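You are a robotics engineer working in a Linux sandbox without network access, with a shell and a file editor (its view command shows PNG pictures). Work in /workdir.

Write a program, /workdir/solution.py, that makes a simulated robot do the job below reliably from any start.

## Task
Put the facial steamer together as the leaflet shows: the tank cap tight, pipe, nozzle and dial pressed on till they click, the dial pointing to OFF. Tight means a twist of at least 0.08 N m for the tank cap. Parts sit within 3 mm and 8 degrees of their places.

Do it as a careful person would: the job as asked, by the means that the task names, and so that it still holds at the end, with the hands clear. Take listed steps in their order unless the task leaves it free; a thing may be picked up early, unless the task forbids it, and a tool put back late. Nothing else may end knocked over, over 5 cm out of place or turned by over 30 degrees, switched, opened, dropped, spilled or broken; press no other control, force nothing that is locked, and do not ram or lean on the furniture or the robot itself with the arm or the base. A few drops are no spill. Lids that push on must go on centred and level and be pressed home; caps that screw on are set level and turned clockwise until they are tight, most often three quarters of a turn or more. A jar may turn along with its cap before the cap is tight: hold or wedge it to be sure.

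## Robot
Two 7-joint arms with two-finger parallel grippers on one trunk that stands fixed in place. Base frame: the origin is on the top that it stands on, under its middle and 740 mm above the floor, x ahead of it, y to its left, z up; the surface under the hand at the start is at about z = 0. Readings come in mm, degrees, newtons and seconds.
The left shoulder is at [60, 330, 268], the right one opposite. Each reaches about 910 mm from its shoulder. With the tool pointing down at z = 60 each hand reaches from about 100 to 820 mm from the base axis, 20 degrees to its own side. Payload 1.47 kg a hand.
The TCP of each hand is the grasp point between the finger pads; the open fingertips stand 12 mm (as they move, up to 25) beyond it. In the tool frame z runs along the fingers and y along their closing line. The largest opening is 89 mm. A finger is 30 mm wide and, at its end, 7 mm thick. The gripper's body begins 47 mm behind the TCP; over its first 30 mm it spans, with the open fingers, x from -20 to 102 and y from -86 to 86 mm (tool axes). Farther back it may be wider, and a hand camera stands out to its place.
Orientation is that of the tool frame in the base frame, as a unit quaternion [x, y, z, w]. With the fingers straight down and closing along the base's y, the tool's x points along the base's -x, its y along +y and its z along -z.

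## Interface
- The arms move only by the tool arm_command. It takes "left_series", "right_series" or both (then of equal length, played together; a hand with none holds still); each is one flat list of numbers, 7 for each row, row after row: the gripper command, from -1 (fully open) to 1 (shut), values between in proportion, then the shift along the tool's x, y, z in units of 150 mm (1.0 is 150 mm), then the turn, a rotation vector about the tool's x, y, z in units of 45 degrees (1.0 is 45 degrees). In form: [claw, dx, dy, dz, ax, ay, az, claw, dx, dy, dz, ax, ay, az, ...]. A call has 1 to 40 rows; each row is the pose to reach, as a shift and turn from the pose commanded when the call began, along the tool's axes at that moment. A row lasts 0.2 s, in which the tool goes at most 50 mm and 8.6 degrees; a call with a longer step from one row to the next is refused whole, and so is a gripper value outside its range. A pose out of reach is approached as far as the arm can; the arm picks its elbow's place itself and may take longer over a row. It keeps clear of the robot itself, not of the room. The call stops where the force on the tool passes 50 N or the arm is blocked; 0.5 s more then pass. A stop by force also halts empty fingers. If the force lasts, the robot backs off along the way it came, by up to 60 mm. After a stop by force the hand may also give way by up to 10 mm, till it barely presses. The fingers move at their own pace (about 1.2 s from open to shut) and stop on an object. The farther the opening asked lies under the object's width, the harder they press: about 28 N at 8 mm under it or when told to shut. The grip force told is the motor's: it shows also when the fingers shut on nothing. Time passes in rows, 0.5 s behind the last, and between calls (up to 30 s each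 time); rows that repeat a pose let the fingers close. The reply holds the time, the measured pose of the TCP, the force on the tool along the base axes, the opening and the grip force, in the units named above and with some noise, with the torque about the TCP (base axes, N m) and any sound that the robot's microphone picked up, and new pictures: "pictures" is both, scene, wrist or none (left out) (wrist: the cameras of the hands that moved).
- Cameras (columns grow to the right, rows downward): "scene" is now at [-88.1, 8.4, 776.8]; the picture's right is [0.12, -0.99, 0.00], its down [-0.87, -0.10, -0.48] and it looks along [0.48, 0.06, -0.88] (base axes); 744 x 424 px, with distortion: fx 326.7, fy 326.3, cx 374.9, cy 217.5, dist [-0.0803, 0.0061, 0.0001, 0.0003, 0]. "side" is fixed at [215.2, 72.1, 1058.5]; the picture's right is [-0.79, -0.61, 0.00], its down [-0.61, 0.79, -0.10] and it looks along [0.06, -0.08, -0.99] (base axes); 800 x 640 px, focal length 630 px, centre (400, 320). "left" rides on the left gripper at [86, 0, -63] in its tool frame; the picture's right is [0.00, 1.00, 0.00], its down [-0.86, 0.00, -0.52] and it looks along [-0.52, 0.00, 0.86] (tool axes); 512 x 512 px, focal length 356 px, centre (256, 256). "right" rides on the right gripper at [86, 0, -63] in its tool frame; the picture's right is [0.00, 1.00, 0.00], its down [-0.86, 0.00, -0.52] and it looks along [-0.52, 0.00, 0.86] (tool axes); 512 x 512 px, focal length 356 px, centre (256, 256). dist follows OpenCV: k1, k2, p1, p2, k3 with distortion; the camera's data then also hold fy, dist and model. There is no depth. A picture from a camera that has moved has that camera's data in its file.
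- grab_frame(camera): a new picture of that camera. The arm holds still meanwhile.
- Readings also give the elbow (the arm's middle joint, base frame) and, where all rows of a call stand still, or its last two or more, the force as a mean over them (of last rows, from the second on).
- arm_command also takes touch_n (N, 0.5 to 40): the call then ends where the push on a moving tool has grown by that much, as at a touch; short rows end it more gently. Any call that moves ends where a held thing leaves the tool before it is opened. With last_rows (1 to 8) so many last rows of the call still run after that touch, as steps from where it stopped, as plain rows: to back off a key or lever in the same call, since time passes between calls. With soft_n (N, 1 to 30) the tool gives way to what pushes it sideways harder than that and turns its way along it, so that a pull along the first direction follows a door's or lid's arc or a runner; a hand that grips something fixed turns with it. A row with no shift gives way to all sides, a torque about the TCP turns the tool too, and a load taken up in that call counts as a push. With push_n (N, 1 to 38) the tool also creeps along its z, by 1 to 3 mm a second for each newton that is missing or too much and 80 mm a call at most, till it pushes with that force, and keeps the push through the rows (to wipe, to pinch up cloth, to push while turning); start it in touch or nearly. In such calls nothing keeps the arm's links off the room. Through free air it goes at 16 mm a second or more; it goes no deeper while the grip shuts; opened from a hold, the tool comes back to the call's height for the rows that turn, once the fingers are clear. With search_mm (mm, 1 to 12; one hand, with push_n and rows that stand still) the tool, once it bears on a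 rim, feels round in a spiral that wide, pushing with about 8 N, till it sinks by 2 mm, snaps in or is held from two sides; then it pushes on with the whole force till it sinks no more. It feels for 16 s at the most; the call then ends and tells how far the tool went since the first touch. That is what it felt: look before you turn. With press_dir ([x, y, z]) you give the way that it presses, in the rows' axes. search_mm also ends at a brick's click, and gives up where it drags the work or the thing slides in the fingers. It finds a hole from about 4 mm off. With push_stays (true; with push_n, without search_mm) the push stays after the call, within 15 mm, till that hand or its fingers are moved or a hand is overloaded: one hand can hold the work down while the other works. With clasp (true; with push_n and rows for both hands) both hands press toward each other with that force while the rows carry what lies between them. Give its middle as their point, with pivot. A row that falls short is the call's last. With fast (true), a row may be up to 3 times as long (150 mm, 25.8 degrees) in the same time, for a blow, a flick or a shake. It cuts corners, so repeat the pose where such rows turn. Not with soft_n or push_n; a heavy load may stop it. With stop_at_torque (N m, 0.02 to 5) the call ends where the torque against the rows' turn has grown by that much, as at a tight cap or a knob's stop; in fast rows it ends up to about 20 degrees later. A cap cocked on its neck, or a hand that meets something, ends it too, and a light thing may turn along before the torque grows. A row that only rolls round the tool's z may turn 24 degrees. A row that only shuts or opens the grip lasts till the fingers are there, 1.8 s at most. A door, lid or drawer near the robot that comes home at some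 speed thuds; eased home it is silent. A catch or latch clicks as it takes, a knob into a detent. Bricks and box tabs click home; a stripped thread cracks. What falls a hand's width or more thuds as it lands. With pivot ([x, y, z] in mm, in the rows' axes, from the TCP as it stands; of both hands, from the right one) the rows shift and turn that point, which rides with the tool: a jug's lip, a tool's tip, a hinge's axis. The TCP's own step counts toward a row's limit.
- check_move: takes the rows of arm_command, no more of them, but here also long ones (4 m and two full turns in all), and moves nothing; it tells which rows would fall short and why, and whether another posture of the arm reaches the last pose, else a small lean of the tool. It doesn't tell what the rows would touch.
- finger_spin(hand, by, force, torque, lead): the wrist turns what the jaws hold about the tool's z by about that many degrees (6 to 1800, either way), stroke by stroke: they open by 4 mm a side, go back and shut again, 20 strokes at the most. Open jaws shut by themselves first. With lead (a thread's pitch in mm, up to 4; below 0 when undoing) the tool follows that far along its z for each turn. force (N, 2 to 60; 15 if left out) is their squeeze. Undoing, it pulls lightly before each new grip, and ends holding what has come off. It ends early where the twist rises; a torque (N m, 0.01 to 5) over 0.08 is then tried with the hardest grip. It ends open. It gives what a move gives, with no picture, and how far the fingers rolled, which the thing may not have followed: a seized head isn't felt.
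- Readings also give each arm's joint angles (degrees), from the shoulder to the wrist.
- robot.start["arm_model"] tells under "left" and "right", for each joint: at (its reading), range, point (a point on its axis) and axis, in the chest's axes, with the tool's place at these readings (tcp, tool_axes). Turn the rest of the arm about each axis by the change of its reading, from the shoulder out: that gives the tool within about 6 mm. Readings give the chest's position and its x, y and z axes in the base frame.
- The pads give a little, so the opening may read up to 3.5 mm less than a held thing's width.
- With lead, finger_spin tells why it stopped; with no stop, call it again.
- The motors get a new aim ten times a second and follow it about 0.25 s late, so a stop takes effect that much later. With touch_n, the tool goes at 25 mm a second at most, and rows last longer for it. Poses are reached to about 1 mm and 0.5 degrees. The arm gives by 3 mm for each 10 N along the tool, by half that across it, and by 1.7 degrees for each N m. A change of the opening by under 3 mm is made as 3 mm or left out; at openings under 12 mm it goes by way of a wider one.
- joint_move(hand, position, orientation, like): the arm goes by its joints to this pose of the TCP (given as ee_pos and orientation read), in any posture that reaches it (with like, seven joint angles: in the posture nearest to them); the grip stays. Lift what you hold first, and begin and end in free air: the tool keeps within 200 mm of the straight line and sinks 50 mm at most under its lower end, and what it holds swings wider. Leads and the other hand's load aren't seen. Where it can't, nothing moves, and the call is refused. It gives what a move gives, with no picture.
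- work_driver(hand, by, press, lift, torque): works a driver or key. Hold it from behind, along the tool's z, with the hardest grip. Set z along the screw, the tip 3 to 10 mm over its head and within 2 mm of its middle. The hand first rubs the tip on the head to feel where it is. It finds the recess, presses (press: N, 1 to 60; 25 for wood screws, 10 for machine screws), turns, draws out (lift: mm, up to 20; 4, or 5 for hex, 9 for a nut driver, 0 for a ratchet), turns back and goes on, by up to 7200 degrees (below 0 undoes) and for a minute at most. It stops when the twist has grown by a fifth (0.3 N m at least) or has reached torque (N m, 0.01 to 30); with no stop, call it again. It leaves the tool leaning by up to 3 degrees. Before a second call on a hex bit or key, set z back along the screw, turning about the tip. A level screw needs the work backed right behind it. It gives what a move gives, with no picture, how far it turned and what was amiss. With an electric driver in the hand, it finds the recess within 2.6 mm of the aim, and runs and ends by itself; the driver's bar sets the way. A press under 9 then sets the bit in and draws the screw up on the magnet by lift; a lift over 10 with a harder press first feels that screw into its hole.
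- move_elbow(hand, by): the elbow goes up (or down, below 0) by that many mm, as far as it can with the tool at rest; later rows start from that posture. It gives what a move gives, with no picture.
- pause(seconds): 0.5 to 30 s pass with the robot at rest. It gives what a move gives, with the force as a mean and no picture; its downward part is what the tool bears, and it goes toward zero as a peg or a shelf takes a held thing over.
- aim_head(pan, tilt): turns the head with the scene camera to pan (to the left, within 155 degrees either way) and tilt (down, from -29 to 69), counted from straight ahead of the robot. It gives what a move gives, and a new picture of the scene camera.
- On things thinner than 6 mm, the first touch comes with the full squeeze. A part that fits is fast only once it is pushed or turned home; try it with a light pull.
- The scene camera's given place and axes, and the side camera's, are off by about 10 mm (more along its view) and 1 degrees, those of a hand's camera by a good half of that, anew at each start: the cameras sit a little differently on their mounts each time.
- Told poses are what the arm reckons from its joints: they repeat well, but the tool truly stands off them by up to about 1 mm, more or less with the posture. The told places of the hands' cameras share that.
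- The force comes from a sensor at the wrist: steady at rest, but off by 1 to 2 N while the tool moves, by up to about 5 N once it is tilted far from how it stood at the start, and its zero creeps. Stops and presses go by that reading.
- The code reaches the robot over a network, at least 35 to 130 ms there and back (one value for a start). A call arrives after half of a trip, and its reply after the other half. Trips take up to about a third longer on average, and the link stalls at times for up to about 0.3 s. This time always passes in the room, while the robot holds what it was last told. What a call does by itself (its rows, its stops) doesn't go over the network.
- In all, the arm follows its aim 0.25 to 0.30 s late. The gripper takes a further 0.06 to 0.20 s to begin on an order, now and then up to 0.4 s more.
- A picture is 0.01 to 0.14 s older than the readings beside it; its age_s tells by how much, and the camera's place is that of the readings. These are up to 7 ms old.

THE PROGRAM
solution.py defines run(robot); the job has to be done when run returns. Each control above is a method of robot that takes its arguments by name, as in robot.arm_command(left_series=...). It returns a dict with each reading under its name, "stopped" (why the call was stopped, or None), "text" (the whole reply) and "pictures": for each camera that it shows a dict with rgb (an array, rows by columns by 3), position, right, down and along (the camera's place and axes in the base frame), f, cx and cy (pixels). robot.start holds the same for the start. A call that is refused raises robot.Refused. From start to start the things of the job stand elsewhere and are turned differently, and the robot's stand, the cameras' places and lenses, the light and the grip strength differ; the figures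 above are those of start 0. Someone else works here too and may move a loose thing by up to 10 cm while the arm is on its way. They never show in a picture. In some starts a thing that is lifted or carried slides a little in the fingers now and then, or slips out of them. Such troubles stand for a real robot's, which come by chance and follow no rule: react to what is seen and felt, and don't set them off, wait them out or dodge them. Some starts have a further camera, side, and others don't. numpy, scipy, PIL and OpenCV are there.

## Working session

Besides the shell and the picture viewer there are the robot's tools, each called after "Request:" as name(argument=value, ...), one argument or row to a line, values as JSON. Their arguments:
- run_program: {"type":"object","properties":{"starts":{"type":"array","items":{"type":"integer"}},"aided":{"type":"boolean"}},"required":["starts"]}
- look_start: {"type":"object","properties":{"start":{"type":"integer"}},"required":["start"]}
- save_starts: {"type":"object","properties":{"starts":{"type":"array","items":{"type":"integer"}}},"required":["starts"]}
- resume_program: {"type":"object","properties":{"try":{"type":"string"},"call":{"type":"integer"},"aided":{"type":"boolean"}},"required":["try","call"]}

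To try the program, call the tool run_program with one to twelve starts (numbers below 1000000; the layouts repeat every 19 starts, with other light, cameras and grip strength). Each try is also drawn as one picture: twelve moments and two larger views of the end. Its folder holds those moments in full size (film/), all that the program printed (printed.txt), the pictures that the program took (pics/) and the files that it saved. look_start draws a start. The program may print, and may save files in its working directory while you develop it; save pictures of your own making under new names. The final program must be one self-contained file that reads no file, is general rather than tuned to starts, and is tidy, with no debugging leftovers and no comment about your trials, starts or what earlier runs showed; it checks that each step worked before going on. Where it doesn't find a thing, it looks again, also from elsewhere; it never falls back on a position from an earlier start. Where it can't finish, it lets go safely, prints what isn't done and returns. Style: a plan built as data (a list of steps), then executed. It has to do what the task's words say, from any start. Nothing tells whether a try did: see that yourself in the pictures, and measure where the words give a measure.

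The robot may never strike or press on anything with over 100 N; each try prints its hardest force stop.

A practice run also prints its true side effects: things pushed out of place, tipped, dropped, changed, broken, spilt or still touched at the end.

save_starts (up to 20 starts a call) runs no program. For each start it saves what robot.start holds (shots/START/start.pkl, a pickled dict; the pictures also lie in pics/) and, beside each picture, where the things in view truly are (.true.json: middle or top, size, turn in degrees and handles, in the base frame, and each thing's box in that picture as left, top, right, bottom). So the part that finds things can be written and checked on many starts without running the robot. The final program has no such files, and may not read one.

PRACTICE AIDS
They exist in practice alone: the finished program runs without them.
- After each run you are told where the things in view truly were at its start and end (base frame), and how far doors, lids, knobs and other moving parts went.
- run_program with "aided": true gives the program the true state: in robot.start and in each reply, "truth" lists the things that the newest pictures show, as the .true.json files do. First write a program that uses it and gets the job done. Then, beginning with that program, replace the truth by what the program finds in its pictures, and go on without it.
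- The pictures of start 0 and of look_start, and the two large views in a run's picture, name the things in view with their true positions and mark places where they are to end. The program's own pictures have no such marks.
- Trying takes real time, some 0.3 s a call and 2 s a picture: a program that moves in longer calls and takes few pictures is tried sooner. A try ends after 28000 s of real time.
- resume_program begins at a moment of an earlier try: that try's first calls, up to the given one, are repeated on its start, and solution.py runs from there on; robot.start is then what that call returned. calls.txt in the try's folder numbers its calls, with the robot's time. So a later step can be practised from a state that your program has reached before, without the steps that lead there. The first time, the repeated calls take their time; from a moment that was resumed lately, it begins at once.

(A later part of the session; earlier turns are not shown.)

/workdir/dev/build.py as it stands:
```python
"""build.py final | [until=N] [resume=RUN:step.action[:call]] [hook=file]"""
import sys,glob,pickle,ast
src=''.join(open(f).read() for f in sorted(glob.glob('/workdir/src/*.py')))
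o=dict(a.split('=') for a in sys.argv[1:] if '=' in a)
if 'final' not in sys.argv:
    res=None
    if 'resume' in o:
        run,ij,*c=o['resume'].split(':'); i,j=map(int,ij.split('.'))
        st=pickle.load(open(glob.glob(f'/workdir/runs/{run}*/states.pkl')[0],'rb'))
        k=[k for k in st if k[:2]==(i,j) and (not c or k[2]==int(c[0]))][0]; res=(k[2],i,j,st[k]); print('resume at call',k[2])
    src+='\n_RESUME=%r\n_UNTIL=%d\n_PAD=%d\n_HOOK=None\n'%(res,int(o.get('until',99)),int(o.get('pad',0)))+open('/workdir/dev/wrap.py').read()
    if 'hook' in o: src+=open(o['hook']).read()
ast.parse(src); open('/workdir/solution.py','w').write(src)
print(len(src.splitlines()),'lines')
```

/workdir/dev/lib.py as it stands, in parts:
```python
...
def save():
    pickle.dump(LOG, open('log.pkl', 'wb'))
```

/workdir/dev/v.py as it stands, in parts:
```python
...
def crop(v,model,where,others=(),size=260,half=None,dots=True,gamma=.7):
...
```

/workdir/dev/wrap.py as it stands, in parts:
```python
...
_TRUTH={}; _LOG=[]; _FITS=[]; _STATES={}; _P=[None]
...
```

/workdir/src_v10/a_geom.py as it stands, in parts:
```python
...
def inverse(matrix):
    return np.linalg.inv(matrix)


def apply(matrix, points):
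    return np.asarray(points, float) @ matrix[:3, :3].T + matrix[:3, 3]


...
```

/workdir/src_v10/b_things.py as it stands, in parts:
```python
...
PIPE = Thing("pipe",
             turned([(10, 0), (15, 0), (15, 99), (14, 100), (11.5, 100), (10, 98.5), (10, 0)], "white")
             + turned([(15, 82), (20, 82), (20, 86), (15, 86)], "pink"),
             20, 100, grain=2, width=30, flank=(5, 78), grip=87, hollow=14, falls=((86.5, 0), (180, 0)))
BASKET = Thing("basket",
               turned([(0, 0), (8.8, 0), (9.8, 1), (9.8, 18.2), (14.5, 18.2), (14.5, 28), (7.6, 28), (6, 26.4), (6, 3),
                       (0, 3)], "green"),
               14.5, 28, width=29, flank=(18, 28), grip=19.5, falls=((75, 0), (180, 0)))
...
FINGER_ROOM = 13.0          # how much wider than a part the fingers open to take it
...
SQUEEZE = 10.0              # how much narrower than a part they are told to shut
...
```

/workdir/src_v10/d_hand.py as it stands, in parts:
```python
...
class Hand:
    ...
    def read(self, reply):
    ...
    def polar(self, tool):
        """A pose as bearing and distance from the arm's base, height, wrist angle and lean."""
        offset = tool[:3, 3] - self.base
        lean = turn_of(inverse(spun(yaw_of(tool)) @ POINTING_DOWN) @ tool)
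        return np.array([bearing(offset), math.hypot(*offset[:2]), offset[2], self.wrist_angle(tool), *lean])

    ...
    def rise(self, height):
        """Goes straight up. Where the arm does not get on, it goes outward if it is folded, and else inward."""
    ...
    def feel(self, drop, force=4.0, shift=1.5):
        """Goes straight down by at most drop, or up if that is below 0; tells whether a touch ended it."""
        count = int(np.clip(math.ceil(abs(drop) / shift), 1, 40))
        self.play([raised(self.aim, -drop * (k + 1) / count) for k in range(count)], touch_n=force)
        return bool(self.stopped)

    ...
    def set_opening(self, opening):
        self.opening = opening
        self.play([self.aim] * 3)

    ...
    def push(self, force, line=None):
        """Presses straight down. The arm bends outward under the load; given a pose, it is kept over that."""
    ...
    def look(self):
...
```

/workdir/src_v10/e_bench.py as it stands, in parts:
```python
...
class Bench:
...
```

```bash
cd /workdir && for n in 358 361 371 373 380; do echo $n; cat runs/069_start317/pics/${n}_right.json | tr -d '\n ' | cut -c1-400; echo; done; sed -n 300,320p runs/069_start317/calls.txt; cat src/c_vision.py | sed -n 1,326p
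```

```text
358
{"position":[234.4,-509.5,260.5],"right":[-0.7088,-0.7054,0.0029],"down":[-0.5477,0.5528,0.6279],"along":[-0.4446,0.4435,-0.7783],"f":355.7,"cx":256.0,"cy":256.0,"age_s":0.015}

361
{"position":[234.3,-510.3,126.2],"right":[-0.7089,-0.7053,0.0021],"down":[-0.5476,0.5522,0.6287],"along":[-0.4446,0.4445,-0.7776],"f":355.7,"cx":256.0,"cy":256.0,"age_s":0.037}

371
{"position":[300.8,-149.0,273.1],"right":[0.5798,-0.8147,0.0049],"down":[-0.6338,-0.4473,0.631],"along":[-0.5119,-0.369,-0.7758],"f":355.7,"cx":256.0,"cy":256.0,"age_s":0.023}

373
{"position":[301.0,-148.8,255.9],"right":[0.58,-0.8146,0.005],"down":[-0.6341,-0.4476,0.6305],"along":[-0.5113,-0.369,-0.7761],"f":355.7,"cx":256.0,"cy":256.0,"age_s":0.033}

380
{"position":[300.7,-149.0,262.7],"right":[0.5805,-0.8143,0.0042],"down":[-0.6361,-0.4503,0.6267],"along":[-0.5084,-0.3664,-0.7793],"f":355.7,"cx":256.0,"cy":256.0,"age_s":0.018}

300 462.3 s arm_command
301 463.1 s arm_command
302 463.8 s check_move
303 465.6 s arm_command
304 466.6 s arm_command
305 467.6 s arm_command
306 470.2 s arm_command
307 472.2 s arm_command
308 474.2 s arm_command
309 476.3 s arm_command
310 478.3 s arm_command
311 479.3 s arm_command
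312 480.1 s check_move
313 480.2 s check_move
314 481.2 s arm_command
315 484.4 s arm_command
316 485.5 s move_elbow
317 486.3 s arm_command
318 487.4 s arm_command
319 493.4 s arm_command
320 494.3 s arm_command


# ----------------------------------------------------------------------------
# Seeing: a thing's edges are projected into a picture and compared with it
# ----------------------------------------------------------------------------

CHANNELS = np.array([(0.33, 0.33, 0.33), (1.5, -2.1, 0.6), (0.3, 0.9, -1.2)], np.float32)  # light, red, yellow
HUES = {"yellow": (0, 0, 1), "green": (0, -1, 0), "blue": (0, -0.5, -0.85), "pink": (0, 1, 0),
        "dark": (-1, 0, 0), "grey": (0, 0, -1)}     # how the channels differ from those of what is round it
SHADES = {"yellow": (0.09, 0.94), "green": (-0.86, 0.29), "blue": (-0.22, -0.52), "pink": (0.47, 0.08),
          "dark": (0, 0), "white": (0, 0)}          # red and yellow as shares of the light
CLEAR_EDGE = 0.035  # the change per pixel, as a share of the brightness
NOISE_FLOOR = 100   # the least brightness that counts, in units of the picture's noise
SHADE = 0.9         # of the picture's usual brightness; below it, a dark thing may be lighter than what is round it
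DIRECTIONS = 16
SCAN_POINTS = 70


def told_camera(picture):
    camera = np.eye(4)
    camera[:3, :3] = Rotation.from_matrix(np.c_[picture["right"], picture["down"], picture["along"]]).as_matrix()
    camera[:3, 3] = picture["position"]
    return camera


class View:
    """A picture without distortion or colour cast, the pose of its camera, and the scene of the hand that bears it."""

    def __init__(self, picture, camera, white=1.0, own=()):
        self.camera, self.eye, self.own = camera, camera[:3, 3], list(own)
        self.focal = np.array([picture["f"], picture.get("fy", picture["f"])])
        self.centre = np.array([picture["cx"], picture["cy"]]) - 0.5
        rgb = (np.asarray(picture["rgb"]) / white).astype(np.float32)
        if "dist" in picture:
            lens = np.eye(3)
            lens[:2] = np.c_[np.diag(self.focal), self.centre]
            rgb = cv2.undistort(rgb, lens, np.asarray(picture["dist"], float))
        self.colours = cv2.GaussianBlur(rgb @ CHANNELS.T, (0, 0), 0.6)
        self.size = np.array(rgb.shape[1::-1])
        red = self.colours[..., 1]
        self.shade = SHADE * float(np.median(self.colours[..., 0]))
        self.noise = float(np.median(np.abs(red - cv2.GaussianBlur(red, (0, 0), 1.5))))

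    def depth(self, points):
        return (points - self.eye) @ self.camera[:3, 2]

    def scale(self, point):
        """The size of a pixel at this point."""
        return max(float(self.depth(point)), 60.0) / self.focal[0]

    def project(self, points):
        local = (points - self.eye) @ self.camera[:3, :3]
        return local[..., :2] / np.maximum(local[..., 2:], 1.0) * self.focal + self.centre

    def rays(self, pixels):
        return np.c_[(pixels - self.centre) / self.focal, np.ones(len(pixels))] @ self.camera[:3, :3].T

    def shows(self, pixels, margin=4):
        return ((pixels >= margin) & (pixels < self.size - margin)).all(axis=-1)

    def sample(self, pixels):
        at = [pixels[..., 1], pixels[..., 0]]
        return np.stack([map_coordinates(self.colours[..., k], at, order=1, mode="nearest") for k in range(3)], -1)

    def colour(self, points):
        """The usual colour in each group of points."""
        return np.median(self.sample(self.project(points)), axis=-2)

    def tinted(self, points, tints):
        """Whether each group of points has one of these tints."""
        colour = self.colour(points)
        shade = colour[..., 1:] / (colour[..., :1] + 5)
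        return np.any([np.linalg.norm(shade - SHADES[tint], axis=-1) < 0.25 + 0.35 * math.hypot(*SHADES[tint])
                       for tint in tints], axis=0)


@dataclass
class Outline:
    """The edges of a thing that a view should show."""
    points: np.ndarray      # in the thing's frame
    normals: np.ndarray     # in the picture, away from the side that has the hue
    hues: np.ndarray        # the colour that falls off along the normal; zero where it is not known
    rim: np.ndarray         # whether the edge parts two solids, or one from the background
    trust: np.ndarray
    shown: float            # the share of its edges that are neither hidden nor outside the picture


def outline(view, model, where, others=(), spacing=4.0):
    """The outline of a model at a pose, behind the other things of a scene, with a point every few pixels."""
    scene, step = placed(model, where), spacing * view.scale(where[:3, 3])
    others = [item for item in others if all(item[0] is not solid for solid, _ in model)]
    pieces = []
    for solid, frame in scene:
        along, direction = solid.lines(apply(inverse(frame), view.eye), step)
        pieces.append((apply(frame, along), apply(frame, along + 0.1 * direction),
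                       np.full(len(along), solid.trust), np.full(len(along), solid.smooth)))
    points, ahead, trust, smooth = map(np.concatenate, zip(*pieces))
    pixels, depth = view.project(points), view.depth(points)
    normals = (view.project(ahead) - pixels)[:, ::-1] * (1, -1)
    normals /= np.linalg.norm(normals, axis=1, keepdims=True) + 1e-9
    depths, tints = (found.reshape(3, -1) for found in
                     cast(scene, view.eye, view.rays(np.vstack([pixels, pixels - normals, pixels + normals]))))
    rim, hues, flip = tints[1] != tints[2], np.zeros((len(points), 3)), np.zeros(len(points), bool)
    facing = (depths[0] > depth - 1.0) & (rim | ~smooth)
    keep = facing & view.shows(pixels) & (cast(others, view.eye, view.rays(pixels))[0] > depth - 1.0)
    for tint, hue in reversed(HUES.items()):
        tinted = rim & (tints[1:] == tint).any(axis=0)
        hues[tinted], flip[tinted] = hue, tints[2, tinted] == tint
    normals[flip] *= -1
    return Outline(apply(inverse(where), points[keep]), normals[keep], hues[keep], rim[keep], trust[keep],
                   keep.sum() / max(facing.sum(), 1))


def edge_strength(fall, hues):
    """How strongly a fall of colour across an edge speaks for it."""
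    plain = np.linalg.norm(fall, axis=-1)
    return np.where(hues.any(axis=-1), np.maximum(0.15 * plain + (fall * hues).sum(axis=-1), 0), plain)


def find_edges(view, shape, where, reach):
    """For each point of an outline, how far along its normal the picture has an edge, and how clear it is."""
    pixels = view.project(apply(where, shape.points))
    steps = np.arange(-reach - 1.5, reach + 1.6, 0.5)
    across = pixels[:, None] + steps[:, None] * shape.normals[:, None]
    along = shape.normals[:, None, ::-1] * (1, -1)
    profile = sum(view.sample(across + shift * along) for shift in (-1.2, 0, 1.2)) / 3
    light = np.maximum(profile[..., :1].mean(axis=1, keepdims=True) + 20, NOISE_FLOOR * view.noise)
    fall = (profile[:, :-4] - profile[:, 4:]) / (2 * light)
    beyond = profile[:, -3:].mean(axis=1, keepdims=True)
    fall[..., 1:] -= fall[..., :1] * beyond[..., 1:] / (beyond[..., :1] + 5)  # a shadow changes no hue
    hues = shape.hues[:, None].copy()
    hues[..., 0] *= profile[..., 0].max(axis=1, keepdims=True) > view.shade
    strength = edge_strength(fall, hues)
    before, middle, after = strength[:, :-2], strength[:, 1:-1], strength[:, 2:]
    peaks = np.where((middle >= before) & (middle > after), middle, 0)
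    pick = np.arange(len(pixels)), (peaks * np.exp(-(steps[3:-3] / reach) ** 2)).argmax(axis=1)
    bend = np.minimum(before[pick] - 2 * middle[pick] + after[pick], -1e-9)
    offsets = steps[3:-3][pick[1]] + np.clip(0.25 * (before[pick] - after[pick]) / bend, -0.25, 0.25)
    return offsets, np.tanh(peaks[pick] / CLEAR_EDGE) ** 2


class Match:
    """The edges that one view shows of a thing, as lines on which the points of its outline should lie."""

    def __init__(self, view, model, where, others=(), reach=3.0):
        self.view, self.shape = view, outline(view, model, where, [*others, *view.own])
        offsets, clearness = find_edges(view, self.shape, where, reach)
        self.lines = self.across(where) + offsets
        self.counts = self.shape.trust * np.where(self.shape.rim, 1.0, 0.5)
        self.weights = clearness * self.counts
        self.hits = clearness * (np.abs(offsets) < 0.7 + 0.3 / self.shape.trust / view.scale(where[:3, 3]))

    def across(self, where):
        return (self.view.project(apply(where, self.shape.points)) * self.shape.normals).sum(axis=1)

    def misfit(self, where, scatter):
        """Residuals in units of their scatter, with the far ones played down."""
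        error = (self.across(where) - self.lines) / scatter
        return np.sqrt(self.weights * np.log1p(error ** 2)) * np.sign(error)

    def clearness(self):
        """The share of the outline that has a clear edge anywhere within reach."""
        return float(self.weights.sum() / (self.counts.sum() + 1e-6))

    def support(self):
        """The share of the outline, and of its rim above all, that has a clear edge close by."""
        counts = self.shape.trust * np.where(self.shape.rim, 1.0, 0.15)
        return float(counts @ self.hits / (counts.sum() + 1e-6))

    def evidence(self):
        """Grows with each edge that is found and falls with each that is not; tells look-alikes apart."""
        return float(self.shape.trust @ (self.hits - 0.4))


@dataclass
class Sighting:
    pose: np.ndarray
    support: float
    shown: float
    evidence: float


def nudged(where, change):
    """The pose after a shift and a turn about its origin, both along the base axes."""
    return pose(where[:3, 3] + change[:3], change[3:]) @ pose(-where[:3, 3]) @ where


def refine(views, model, guess, others, slack, reach=4.0, axes=ORIGIN):
    """The pose near guess that fits the views best; slack tells how unsure it is along and about each of the axes."""
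    slack = np.array(slack, float)
    spread = (np.kron(np.eye(2), axes[:3, :3]) * slack)[:, slack > 0]
    change, where = np.zeros(spread.shape[1]), guess

    def residuals(trial, matches, scatter):
        moved = nudged(guess, spread @ trial)
        return np.concatenate([match.misfit(moved, scatter) for match in matches] + [trial])

    for pixels in (reach, reach, (reach + 2) / 2, 2.0):
        matches = [Match(view, model, where, others, pixels) for view in views]
        change = least_squares(residuals, change, args=(matches, pixels / 4), max_nfev=8).x
        where = nudged(guess, spread @ change)
    matches = [Match(view, model, where, others) for view in views]
    shown = np.array([match.shape.shown for match in matches])
    support = shown @ [match.support() for match in matches] / (shown.sum() + 1e-6)
    return Sighting(where, float(support), float(shown.max()), sum(match.evidence() for match in matches))


class EdgeMaps:
    """A shrunken picture's answer to edges of each direction and hue that lie within a pixel of each place."""

    def __init__(self, view, shrink):
        self.view, self.shrink = view, shrink
        small = cv2.resize(view.colours, None, fx=1 / shrink, fy=1 / shrink, interpolation=cv2.INTER_AREA)
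        light = np.maximum(small[..., :1], 0) + 20
        relative = np.dstack([np.log(light), small[..., 1:] / light])
        self.slopes = [cv2.Sobel(relative, cv2.CV_32F, *order, scale=1 / 8) for order in ((1, 0), (0, 1))]
        self.telling = np.ones_like(small)
        self.telling[..., 0] = cv2.dilate(small[..., 0], np.ones((3, 3))) > view.shade
        self.maps = {}

    def answer(self, hue, direction):
        if (hue, direction) not in self.maps:
            cos, sin, _ = heading(direction * 360 / DIRECTIONS).astype(np.float32)
            (x, y), colour = self.slopes, self.telling * np.array(hue, np.float32)
            along = sin * x - cos * y
            strength = (edge_strength(-cos * x - sin * y, colour)
                        - (edge_strength(along, colour) + edge_strength(-along, colour)) / 2)
            answer = cv2.dilate(np.tanh(np.maximum(strength, 0) / (2 * CLEAR_EDGE)), np.ones((3, 3)))
            self.maps[hue, direction] = np.pad(answer, 1)
        return self.maps[hue, direction]

    def score(self, shape, rest, spots):
        """The mean answer to a sample of the outline's points, with the thing on each of the spots."""
        counts = np.cumsum(np.sqrt(shape.trust) * np.where(shape.rim, 1.0, 0.3))
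        sample = np.searchsorted(counts, (np.arange(SCAN_POINTS) + 0.5) / SCAN_POINTS * counts[-1])
        limit = np.array(self.slopes[0].shape[1::-1]) + 1
        pixels = self.view.project(apply(rest, shape.points[sample])[:, None] + spots)
        cells = np.clip((pixels + 0.5) / self.shrink + 1, 0, limit).astype(int)
        total = sum(self.answer(tuple(hue), round(bearing(normal) * DIRECTIONS / 360) % DIRECTIONS)[at[:, 1], at[:, 0]]
                    for at, normal, hue in zip(cells, shape.normals[sample], shape.hues[sample]))
        return total / SCAN_POINTS * shape.shown


def turns(rest, sweep, step, arm):
    """A rest turned through a sweep of yaws, so finely that a point at arm's length moves by little over a step."""
    count = max(1, math.ceil(sweep / math.degrees(1.5 * step / arm)))
    return [spun(sweep * ((k + 0.5) / count - 0.5)) @ rest for k in range(count)]


def scan(view, thing, rests, spots, step, count=3):
    """The few likeliest poses of a thing that has one of the rests on one of the spots."""
    spots = spots[view.shows(view.project(spots)) & (view.depth(spots) > 60)]
    if not len(spots):
        return []
    scale = view.scale(np.median(spots, axis=0))
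    maps = EdgeMaps(view, max(1.0, step / scale / 2))
    spacing = max(3.0, (thing.radius + thing.height / 3) / scale / 6)
    tiles = np.unique(spots[:, :2] // (0.3 * scale * view.focal[0]), axis=0, return_inverse=True)[1].ravel()
    scores = np.zeros((len(rests), len(spots)))
    for tile, (row, rest) in product(range(tiles.max() + 1), enumerate(rests)):
        members = tiles == tile
        shape = outline(view, thing.model, shifted(rest, spots[members].mean(axis=0)), spacing=spacing)
        if shape.shown > 0.4:
            scores[row, members] = maps.score(shape, rest, spots[members])
    found = []
    while len(found) < count and scores.max() > 0.25:
        row, column = np.unravel_index(scores.argmax(), scores.shape)
        found.append(shifted(rests[row], spots[column]))
        similar = [alike(rests[row], rest, math.inf, 40) for rest in rests]
        scores[np.ix_(similar, np.linalg.norm(spots - spots[column], axis=1) < 4 * step)] = 0
    return found


def solve_mount(shots, mount):
    """Where a camera sits on its wrist, from views of the body at rest.

    Each shot holds a view, the wrist's pose and the body's pose as that view alone gave it.
    Returns the mount, the body's pose and the least support that any view gives them.
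    """
    spread = np.array([8, 8, 8, 0.8, 0.8, 0.8, 50, 50, 20])
    views, wrists, poses = zip(*shots)
    last = poses[-1]

    def unpack(change):
        x, y, yaw = (change * spread)[6:]
        return (mount @ pose(*(change * spread)[:6].reshape(2, 3)),
                upright(last[0, 3] + x, last[1, 3] + y, 0, bearing(last[:, 0]) + yaw))

    def seen_as(change):
        seat, body = unpack(change)
        return [view.camera @ inverse(wrist @ seat) @ body for view, wrist in zip(views, wrists)]

    def residuals(change, matches, scatter):
        return np.concatenate([m.misfit(where, scatter) for m, where in zip(matches, seen_as(change))] + [change])

    change = np.zeros(len(spread))
    for pixels, scatter in ((3, 8.0), (4, 1.0), (2, 0.5), (2, 0.4)):
        matches = [Match(view, BODY.model, where, reach=pixels) for view, where in zip(views, poses)]
        change = least_squares(residuals, change, args=(matches, scatter), max_nfev=15).x
        poses = seen_as(change)
    return (*unpack(change), min(Match(view, BODY.model, where).support() for view, where in zip(views, poses)))


def read_mark(view, dial):
    """The dial's pose, turned so that the dark line on its top lies along its -x; None if the line is not plain."""
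    top = dial @ pose(UP * DIAL.height)
    rim = apply(top, circle(DIAL.radius - 2, 0, 4)[0])
    rays = rim - view.eye
    steep = -rays[:, 2] > 0.5 * np.linalg.norm(rays, axis=1)
    if not (steep & view.shows(view.project(rim)) & (cast(view.own, view.eye, rays)[0] > 0.99)).all():
        return None

    def levels(frame, points):
        return np.log(np.maximum(view.sample(view.project(apply(frame, points))) @ (1.0, 0.4, 0.0), 0) + 10)

    angles, radii, offsets = np.arange(0, 360, 2.0), np.arange(2.5, 9.6, 0.5), np.arange(-3, 3.1, 0.25)
    round_top = levels(top, [[-heading(angle) * radius for radius in radii[3:]] for angle in angles]).mean(axis=1)
    dip = np.minimum(np.roll(round_top, 14), np.roll(round_top, -14)) - round_top
    if dip.max() < 0.12:
        return None
    yaw = angles[dip.argmax()]
    strip = levels(top @ spun(yaw), [[(-radius, -offset, 0) for offset in offsets] for radius in radii])
    dark = np.linspace(strip[:, 0], strip[:, -1], len(offsets)).T - strip
    weights = np.maximum(dark - dark.max(axis=1, keepdims=True) / 3, 1e-6)
    slope = np.polyfit(radii, weights @ offsets / weights.sum(axis=1), 1)[0]
    return dial @ spun(yaw + math.degrees(math.atan(slope)))
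```

```bash
cd /workdir && cat > dev/h_tilt.py <<'EOF'

def _show(p,h,tag):
    h.look()
    print(tag,'tool',h.tool[:3,3],'F',h.force,'w',h.width,{t.name:(_TRUTH[t]['centre'],_TRUTH[t]['tilt'],_TRUTH[t]['foot_top_z']) for t in (BASKET,PIPE) if t in _TRUTH})
def _HOOK(p):
    b=Bench(p); h=b.hand; h.read(p.start); h.aim=h.tool; h.opening=BASKET.width-SQUEEZE; h.clicked=False
    _show(p,h,'at start')
    h.feel(29,force=3); _show(p,h,'after feel')
    line=h.tool
    h.push(6,line); _show(p,h,'after push 6')
    h.push(8,line); _show(p,h,'after push 8')
EOF
python dev/build.py resume=070_start317:7.0 hook=dev/h_tilt.py
```

```text
resume at call 288
2355 lines
```

Request:
resume_program(
  try="069_start317",
  call=332,
  aided=true,
)

```text
start 317: the program ran to its end; ended at 524 s after 7 calls; force stops 0; side effects: steamer basket is still touched; picture: runs/071_start317/film.png
truly, at the start (base frame, mm): steamer body middle [193.0, -203.0, 32.0], turned -88.0 degrees; charcoal filter middle [248.0, 57.0, 19.0], turned -91.0 degrees; water tank middle [238.0, 122.0, 53.0], turned -91.0 degrees; aroma basket middle [165.0, -441.0, 18.0], turned -81.0 degrees; aroma wick middle [235.0, -435.0, 23.0], turned -81.0 degrees; tank cap middle [177.0, -7.0, 13.0], turned -91.0 degrees; steam pipe middle [254.0, -589.0, 54.0], turned -81.0 degrees; swivel nozzle middle [233.0, -510.0, 41.0], turned -61.0 degrees; dial knob middle [247.0, -3.0, 13.0], turned -151.0 degrees; steamer leaflet middle [508.0, -239.0, 133.0], turned -86.0 degrees; left steamer tray middle [208.0, 77.0, 7.0], turned -91.0 degrees; right steamer tray middle [208.0, -521.0, 7.0], turned -81.0 degrees; honey stock carton middle [590.0, 175.0, 55.0], turned -91.0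 degrees
truly, at the end (base frame, mm): steamer body middle [195.0, -164.0, 32.0], turned -85.0 degrees; charcoal filter middle [213.0, -120.0, 60.0], turned -176.0 degrees; water tank middle [212.0, -121.0, 94.0], turned -66.0 degrees; aroma basket middle [221.0, -205.0, 157.0], turned -9.0 degrees; aroma wick middle [235.0, -435.0, 23.0], turned -81.0 degrees; tank cap middle [212.0, -121.0, 139.0], turned 54.0 degrees; steam pipe middle [221.0, -206.0, 95.0], turned 15.0 degrees; swivel nozzle middle [233.0, -510.0, 41.0], turned -61.0 degrees; dial knob middle [247.0, -3.0, 13.0], turned -151.0 degrees; steamer leaflet middle [508.0, -239.0, 133.0], turned -86.0 degrees; aloe stock carton middle [590.0, 415.0, 55.0], turned -88.0 degrees; left steamer tray middle [208.0, 77.0, 7.0], turned -91.0 degrees; honey stock carton middle [590.0, 175.0, 55.0], turned -91.0 degrees; right steamer tray middle [208.0, -521.0, 7.0], turned -81.0 degrees
289 LOOK r look [ 223.8 -203.9  201.3]
at start tool [ 223.8 -203.9  201.3] F [ 0.8 -0.7 -1.3] w 28.1 {'basket': ([223.0, -205.0, 175.0], 0, [161.0, 189.0]), 'pipe': ([221.0, -206.0, 95.0], 0, [45.0, 145.0])}
290 t518 r feel [ 224.8 -203.8  185.8] yaw-144 j7 -7 F[ 0.7 -0.8 -0.7] T[0.08, 0.15, -0.03] w28.1  ["stopped in row 13 (right hand): the force on the tool changed by as much as was asked; the commanded pose now lies on the row's li"]
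291 LOOK r look [ 223.7 -203.7  185.6]
after feel tool [ 223.7 -203.7  185.6] F [ 0.8 -0.7 -1.2] w 28.1 {'basket': ([223.0, -204.0, 159.0], 0, [145.0, 173.0]), 'pipe': ([221.0, -206.0, 95.0], 0, [45.0, 145.0])}
292 t520 r push [ 224.2 -203.5  185.1] yaw-144 j7 -7 F[-2.6 -2.9  5.9] T[0.03, 0.27, -0.01] w28.1 {'push_n': 6} 
293 LOOK r look [ 224.2 -203.5  185.1]
after push 6 tool [ 224.2 -203.5  185.1] F [-3.3 -3.1  6.6] w 28.1 {'basket': ([223.0, -204.0, 159.0], 0, [145.0, 173.0]), 'pipe': ([221.0, -206.0, 95.0], 0, [45.0, 145.0])}
294 t523 r push [ 222.4 -204.6  183.5] yaw-144 j7 -7 F[-2.3 -2.5  7.3] T[0.01, 0.24, -0.01] w28.1 {'push_n': 8} 
295 LOOK r look [ 222.4 -204.6  183.4]
after push 8 tool [ 222.4 -204.6  183.4] F [-3.  -3.7  8.8] w 28.1 {'basket': ([221.0, -205.0, 157.0], 0, [143.0, 171.0]), 'pipe': ([221.0, -206.0, 95.0], 0, [45.0, 145.0])}
END calls 295 cpu 1
```

```bash
cd /workdir && cat > dev/h_tilt2.py <<'EOF'

def _show(p,h,tag):
    h.look()
    t=_TRUTH.get(BASKET)
    print(tag,'tool',h.tool[:3,3],'lean',h.polar(h.tool)[4:],'w',h.width,t and (t['centre'],t['tilt'],t['foot_top_z']), t and apply(inverse(h.tool),np.array(t['centre'],float)))
def _HOOK(p):
    b=Bench(p); h=b.hand; h.read(p.start); h.aim=h.tool; h.opening=BASKET.width+FINGER_ROOM; h.clicked=False
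    _show(p,h,'at start')
    h.set_opening(BASKET.width-SQUEEZE); _show(p,h,'gripped')
    h.feel(-15,force=10,shift=5); _show(p,h,'lifted')
    h.rise(222); _show(p,h,'up')
    print(' '*2000)
EOF
python dev/build.py resume=070_start317:7.0 hook=dev/h_tilt2.py
python - <<'EOF'
from PIL import Image
import glob
a=[Image.open(f'/workdir/runs/069_start317/pics/{n}_right.png').crop((128,150,384,406)).resize((512,512)) for n in (361,371,373)]
fs=sorted(glob.glob('/workdir/runs/070_start317/pics/*_right.png'))
print(fs[-12:])
EOF
```

```text
resume at call 288
2356 lines
['/workdir/runs/070_start317/pics/309_right.png', '/workdir/runs/070_start317/pics/317_right.png', '/workdir/runs/070_start317/pics/335_right.png', '/workdir/runs/070_start317/pics/338_right.png', '/workdir/runs/070_start317/pics/349_right.png', '/workdir/runs/070_start317/pics/351_right.png', '/workdir/runs/070_start317/pics/358_right.png', '/workdir/runs/070_start317/pics/373_right.png', '/workdir/runs/070_start317/pics/375_right.png', '/workdir/runs/070_start317/pics/385_right.png', '/workdir/runs/070_start317/pics/388_right.png', '/workdir/runs/070_start317/pics/395_right.png']
```

Request:
resume_program(
  try="069_start317",
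  call=321,
  aided=true,
)

```text
start 317: the program ran to its end; ended at 506 s after 8 calls; force stops 0; side effects: steamer basket is still touched; picture: runs/072_start317/film.png
truly, at the start (base frame, mm): steamer body middle [193.0, -203.0, 32.0], turned -88.0 degrees; charcoal filter middle [248.0, 57.0, 19.0], turned -91.0 degrees; water tank middle [238.0, 122.0, 53.0], turned -91.0 degrees; aroma basket middle [165.0, -441.0, 18.0], turned -81.0 degrees; aroma wick middle [235.0, -435.0, 23.0], turned -81.0 degrees; tank cap middle [177.0, -7.0, 13.0], turned -91.0 degrees; steam pipe middle [254.0, -589.0, 54.0], turned -81.0 degrees; swivel nozzle middle [233.0, -510.0, 41.0], turned -61.0 degrees; dial knob middle [247.0, -3.0, 13.0], turned -151.0 degrees; steamer leaflet middle [508.0, -239.0, 133.0], turned -86.0 degrees; left steamer tray middle [208.0, 77.0, 7.0], turned -91.0 degrees; right steamer tray middle [208.0, -521.0, 7.0], turned -81.0 degrees; honey stock carton middle [590.0, 175.0, 55.0], turned -91.0 degrees
truly, at the end (base frame, mm): steamer body middle [195.0, -164.0, 32.0], turned -85.0 degrees; charcoal filter middle [213.0, -120.0, 60.0], turned -176.0 degrees; water tank middle [212.0, -121.0, 94.0], turned -66.0 degrees; aroma basket middle [165.0, -441.0, 190.0], turned -81.0 degrees; aroma wick middle [235.0, -435.0, 23.0], turned -81.0 degrees; tank cap middle [212.0, -121.0, 139.0], turned 54.0 degrees; steam pipe middle [221.0, -206.0, 95.0], turned 15.0 degrees; swivel nozzle middle [233.0, -510.0, 41.0], turned -61.0 degrees; dial knob middle [247.0, -3.0, 13.0], turned -151.0 degrees; right steamer tray middle [208.0, -521.0, 7.0], turned -81.0 degrees; aloe stock carton middle [590.0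, 415.0, 55.0], turned -88.0 degrees; honey stock carton middle [590.0, 175.0, 55.0], turned -91.0 degrees; steamer leaflet middle [508.0, -239.0, 133.0], turned -86.0 degrees; left steamer tray middle [208.0, 77.0, 7.0], turned -91.0 degrees
.2   65.1] lean [-0.1 -7.9  0. ] w 28.7 ([165.0, -442.0, 33.0], 0, [19.0, 47.0]) [ 0.9  0.4 32.3]
294 t504 r rise>move [ 168.4 -444.   222.2] yaw-225 j7 27 F[ 0.5 -0.9 -1.1] T[0.16, 0.09, -0.01] w28.7  
295 t505 r rise>move>raise_elbow [ 168.  -443.8  222.1] yaw-225 j7 2 F[ 0.5 -1.  -0.5] T[0.16, 0.07, -0.01] w28.7  
296 LOOK r look [ 168.  -443.9  222.3]
up tool [ 168.  -443.9  222.3] lean [-0.1 -7.9  0. ] w 28.7 ([165.0, -441.0, 190.0], 0, [176.0, 204.0]) [ 0.3  0.  32.6]
                                                                                                                                                                                                                                                                                                                                                                                                                                                                                                                                                                                                                                                                                                                                                                                                                                                                                                                                                                                                                                                                                                                                                                                                                                                                                                                                                                                                                                                                                                                                                                                                                                                                                                                                              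                                                                                                                                                                                                                                                                                                                                  
END calls 296 cpu 1
```

```bash
cd /workdir && cp solution_v10.py solution.py && cat dev/lib.py | head -60; cat dev/slides.py; cat dev/mkheld.py; ls -la dev/held*.pkl; grep -l held.pkl dev/*.py
```

```text
import math, time, pickle
import numpy as np
import cv2
from scipy.spatial.transform import Rotation as Rot
np.set_printoptions(precision=1, suppress=True, linewidth=200)

def down(yaw=0.0):
    return Rot.from_euler('z', yaw, degrees=True) * Rot.from_quat([0, 1, 0, 0])
def claw_for(width):
    return float(np.clip(1 - 2 * width / 88.8, -1, 1))
def wrap(a): return (a + 180) % 360 - 180
def yaw_of(R):
    y = R.apply([0, 1, 0]); return math.degrees(math.atan2(-y[0], y[1]))
LOG = []
class Arm:
    def __init__(s, robot, side):
        s.r, s.side = robot, side
        s.base = np.array([60, 330 if side == 'left' else -330, 0.])
        s.take(robot.start)
        s.claw = claw_for(s.w)
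        s.p, s.R = s.mp.copy(), s.mR
    def take(s, rep):
        s.rep = rep
        s.mp = np.array(rep[s.side + '_ee_pos'], float)
        s.mR = Rot.from_quat(rep[s.side + '_orientation'])
        s.F = np.array(rep.get(s.side + '_mean force', rep[s.side + '_force']), float)
        s.T = np.array(rep[s.side + '_ft_torque'], float)
        s.w = rep[s.side + '_width']
        s.q = np.array(rep[s.side + '_joint angles'])
    def radial(s, p): return math.degrees(math.atan2(p[1] - s.base[1], p[0] - s.base[0]))
    def rel(s, p, R): return wrap(yaw_of(R) - s.radial(p) - 180)
    def facing(s, p, rel): return down(rel + 180 + s.radial(p))
    def rows(s, poses):
        out = []
        for c, p, R in poses:
            out += [c, *(s.R.inv().apply(np.asarray(p) - s.p) / 150), *((s.R.inv() * R).as_rotvec(degrees=True) / 45)]
        return [float(x) for x in out]
    def send(s, poses, **kw):
        rep = s.r.arm_command(**{s.side + '_series': s.rows(poses)}, **kw)
        s.take(rep)
        s.claw = poses[-1][0]
        s.p, s.R = np.array(poses[-1][1], float), poses[-1][2]
        s.err = s.mp - s.p
        if rep['stopped'] or kw.get('push_n') or kw.get('soft_n') or np.linalg.norm(s.err) > 2 or (s.mR * s.R.inv()).magnitude() > .03:
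            s.p, s.R = s.mp.copy(), s.mR
        return rep
    def path(s, p, R, step=40, turn=8):
        a0, a1 = s.radial(s.p), s.radial(p)
        r0, r1 = np.hypot(*(s.p - s.base)[:2]), np.hypot(*(p - s.base)[:2])
        e0, e1 = s.rel(s.p, s.R), s.rel(p, R)
        l0, l1 = [(down(yaw_of(Q)).inv() * Q).as_rotvec(degrees=True) for Q in (s.R, R)]
        n = max(1, math.ceil(math.hypot(np.linalg.norm([r1 - r0, p[2] - s.p[2]]), math.radians(a1 - a0) * max(r0, r1)) / step),
                math.ceil((abs(e1 + a1 - e0 - a0) + np.linalg.norm(l1 - l0)) / turn))
        out = []
        for t in np.arange(1, n + 1) / n:
            a, r = a0 + t * (a1 - a0), r0 + t * (r1 - r0)
            q = s.base + [r * math.cos(math.radians(a)), r * math.sin(math.radians(a)), s.p[2] + t * (p[2] - s.p[2])]
            out.append((q, down(a + 180 + e0 + t * (e1 - e0)) * Rot.from_rotvec(l0 + t * (l1 - l0), degrees=True)))
        return out
    def move(s, p=None, R=None, claw=None, step=40, turn=8, hold=0, **kw):
exec(open('/workdir/dev/v.py').read())
import re
for d in sorted(glob.glob('/workdir/runs/0*_start*')):
    if d.split('/')[-1][:3]<sys.argv[1]: continue
    try: LOG,F=pickle.load(open(d+'/log.pkl','rb'))
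    except Exception: continue
    last={}
    for n,nm,kw,r in LOG:
        if not r or nm=='check_move' or 'right_ee_pos' not in r: continue
        for side in('left','right'):
            if side+'_ee_pos' not in r: continue
            T=tool_of(r,side); w=r[side+'_width']
            held=None
            for t in r.get('truth') or []:
                p=NAMES.get(t['name'])
                if p in PARTS and abs(w-p.width)<2.5 and r[side+'_finger_force']>5:
                    c=apply(inverse(T),t['centre'])
                    if np.linalg.norm(c)<90 and abs(c[1])<6: held=(p,c,t['tilt'],wrap(t['yaw']-yaw_of(T)),T[2,3])
            o=last.get(side)
            if held and o and o[0] is held[0] and 'push_n' not in kw and not r.get('stopped') and (np.linalg.norm(held[1]-o[1])>2.5 or abs(held[2]-o[2])>3):
                print(d[-12:],n,held[0].name,'lean %.0f'%(180-tilt_of(T)),'shift',held[1]-o[1],'tilt %d->%d'%(o[2],held[2]),'dyaw %.0f'%wrap(held[3]-o[3]),'z %.0f->%.0f'%(o[4],held[4]))
            last[side]=held
exec(open('/workdir/dev/v.py').read())
out=[]
for d in sorted(glob.glob('/workdir/runs/0*_start*')):
    nm=d.split('/')[-1]
    if nm[:3]<'025' or nm[:3] in('026','027','028','029','032','033'): continue
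    try: L,F=load(nm)
    except Exception as e:
        try: LOG,F=pickle.load(open(d+'/log.pkl','rb')); L={n:(a,k,r) for n,a,k,r in LOG if r}
        except Exception: continue
    seen=set(); grip={}
    for n in sorted(L):
        a,kw,r=L[n]
        side=next((k[:-7] for k in kw if k.endswith('_series')),None)
        if a!='arm_command' or not side: continue
        T=tool_of(r,side); w=r[side+'_width']; held=None
        for t in r.get('truth') or []:
            p=NAMES.get(t['name'])
            if p in PARTS and abs(w-p.width)<2.5 and r[side+'_finger_force']>5:
                c=apply(inverse(T),t['centre'])
                if np.linalg.norm(c)<90 and abs(c[1])<6: held=(p,t)
        if not held: grip.pop(side,None); continue
        p,t=held
        if side not in grip:
            if t['tilt']>2: continue
            h=inverse(T)@true_pose(t); h[1,3]-=apply(h,p.middle)[1]; grip[side]=h
        if kw.get('pictures'):
            fs=[f for f in F if f[0]==n]
            if fs: out.append(dict(run=nm,n=n,part=p.name,pic=next(iter(r['pictures'].values())),cam=fs[0][3][-1],white=fs[0][11],width=w,tool=T,held=grip[side],truth=t))
pickle.dump(out,open('/workdir/dev/held.pkl','wb')); print(len(out))
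-rw-r--r-- 1 agent agent 415089585 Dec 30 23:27 dev/held.pkl
-rw-r--r-- 1 agent agent    480229 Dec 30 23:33 dev/held_off.pkl
-rw-r--r-- 1 agent agent    480229 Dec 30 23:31 dev/held_scan.pkl
dev/mkheld.py
dev/t17.py
dev/t18.py
dev/t20.py
dev/t25.py
dev/t50.py
dev/t51.py
```

```bash
cd /workdir && python - <<'EOF'
from PIL import Image
a=[Image.open(f'runs/069_start317/pics/{n}_right.png') for n in (371,373)]+[Image.open(f'runs/070_start317/pics/{n}_right.png') for n in (349,351)]
W=Image.new('RGB',(1200,1200))
for i,im in enumerate(a): W.paste(im.crop((156,180,356,380)).resize((600,600),Image.LANCZOS),((i%2)*600,(i//2)*600))
W.resize((900,900)).save('dev/a.png')
EOF
```

```text
(no output)
```

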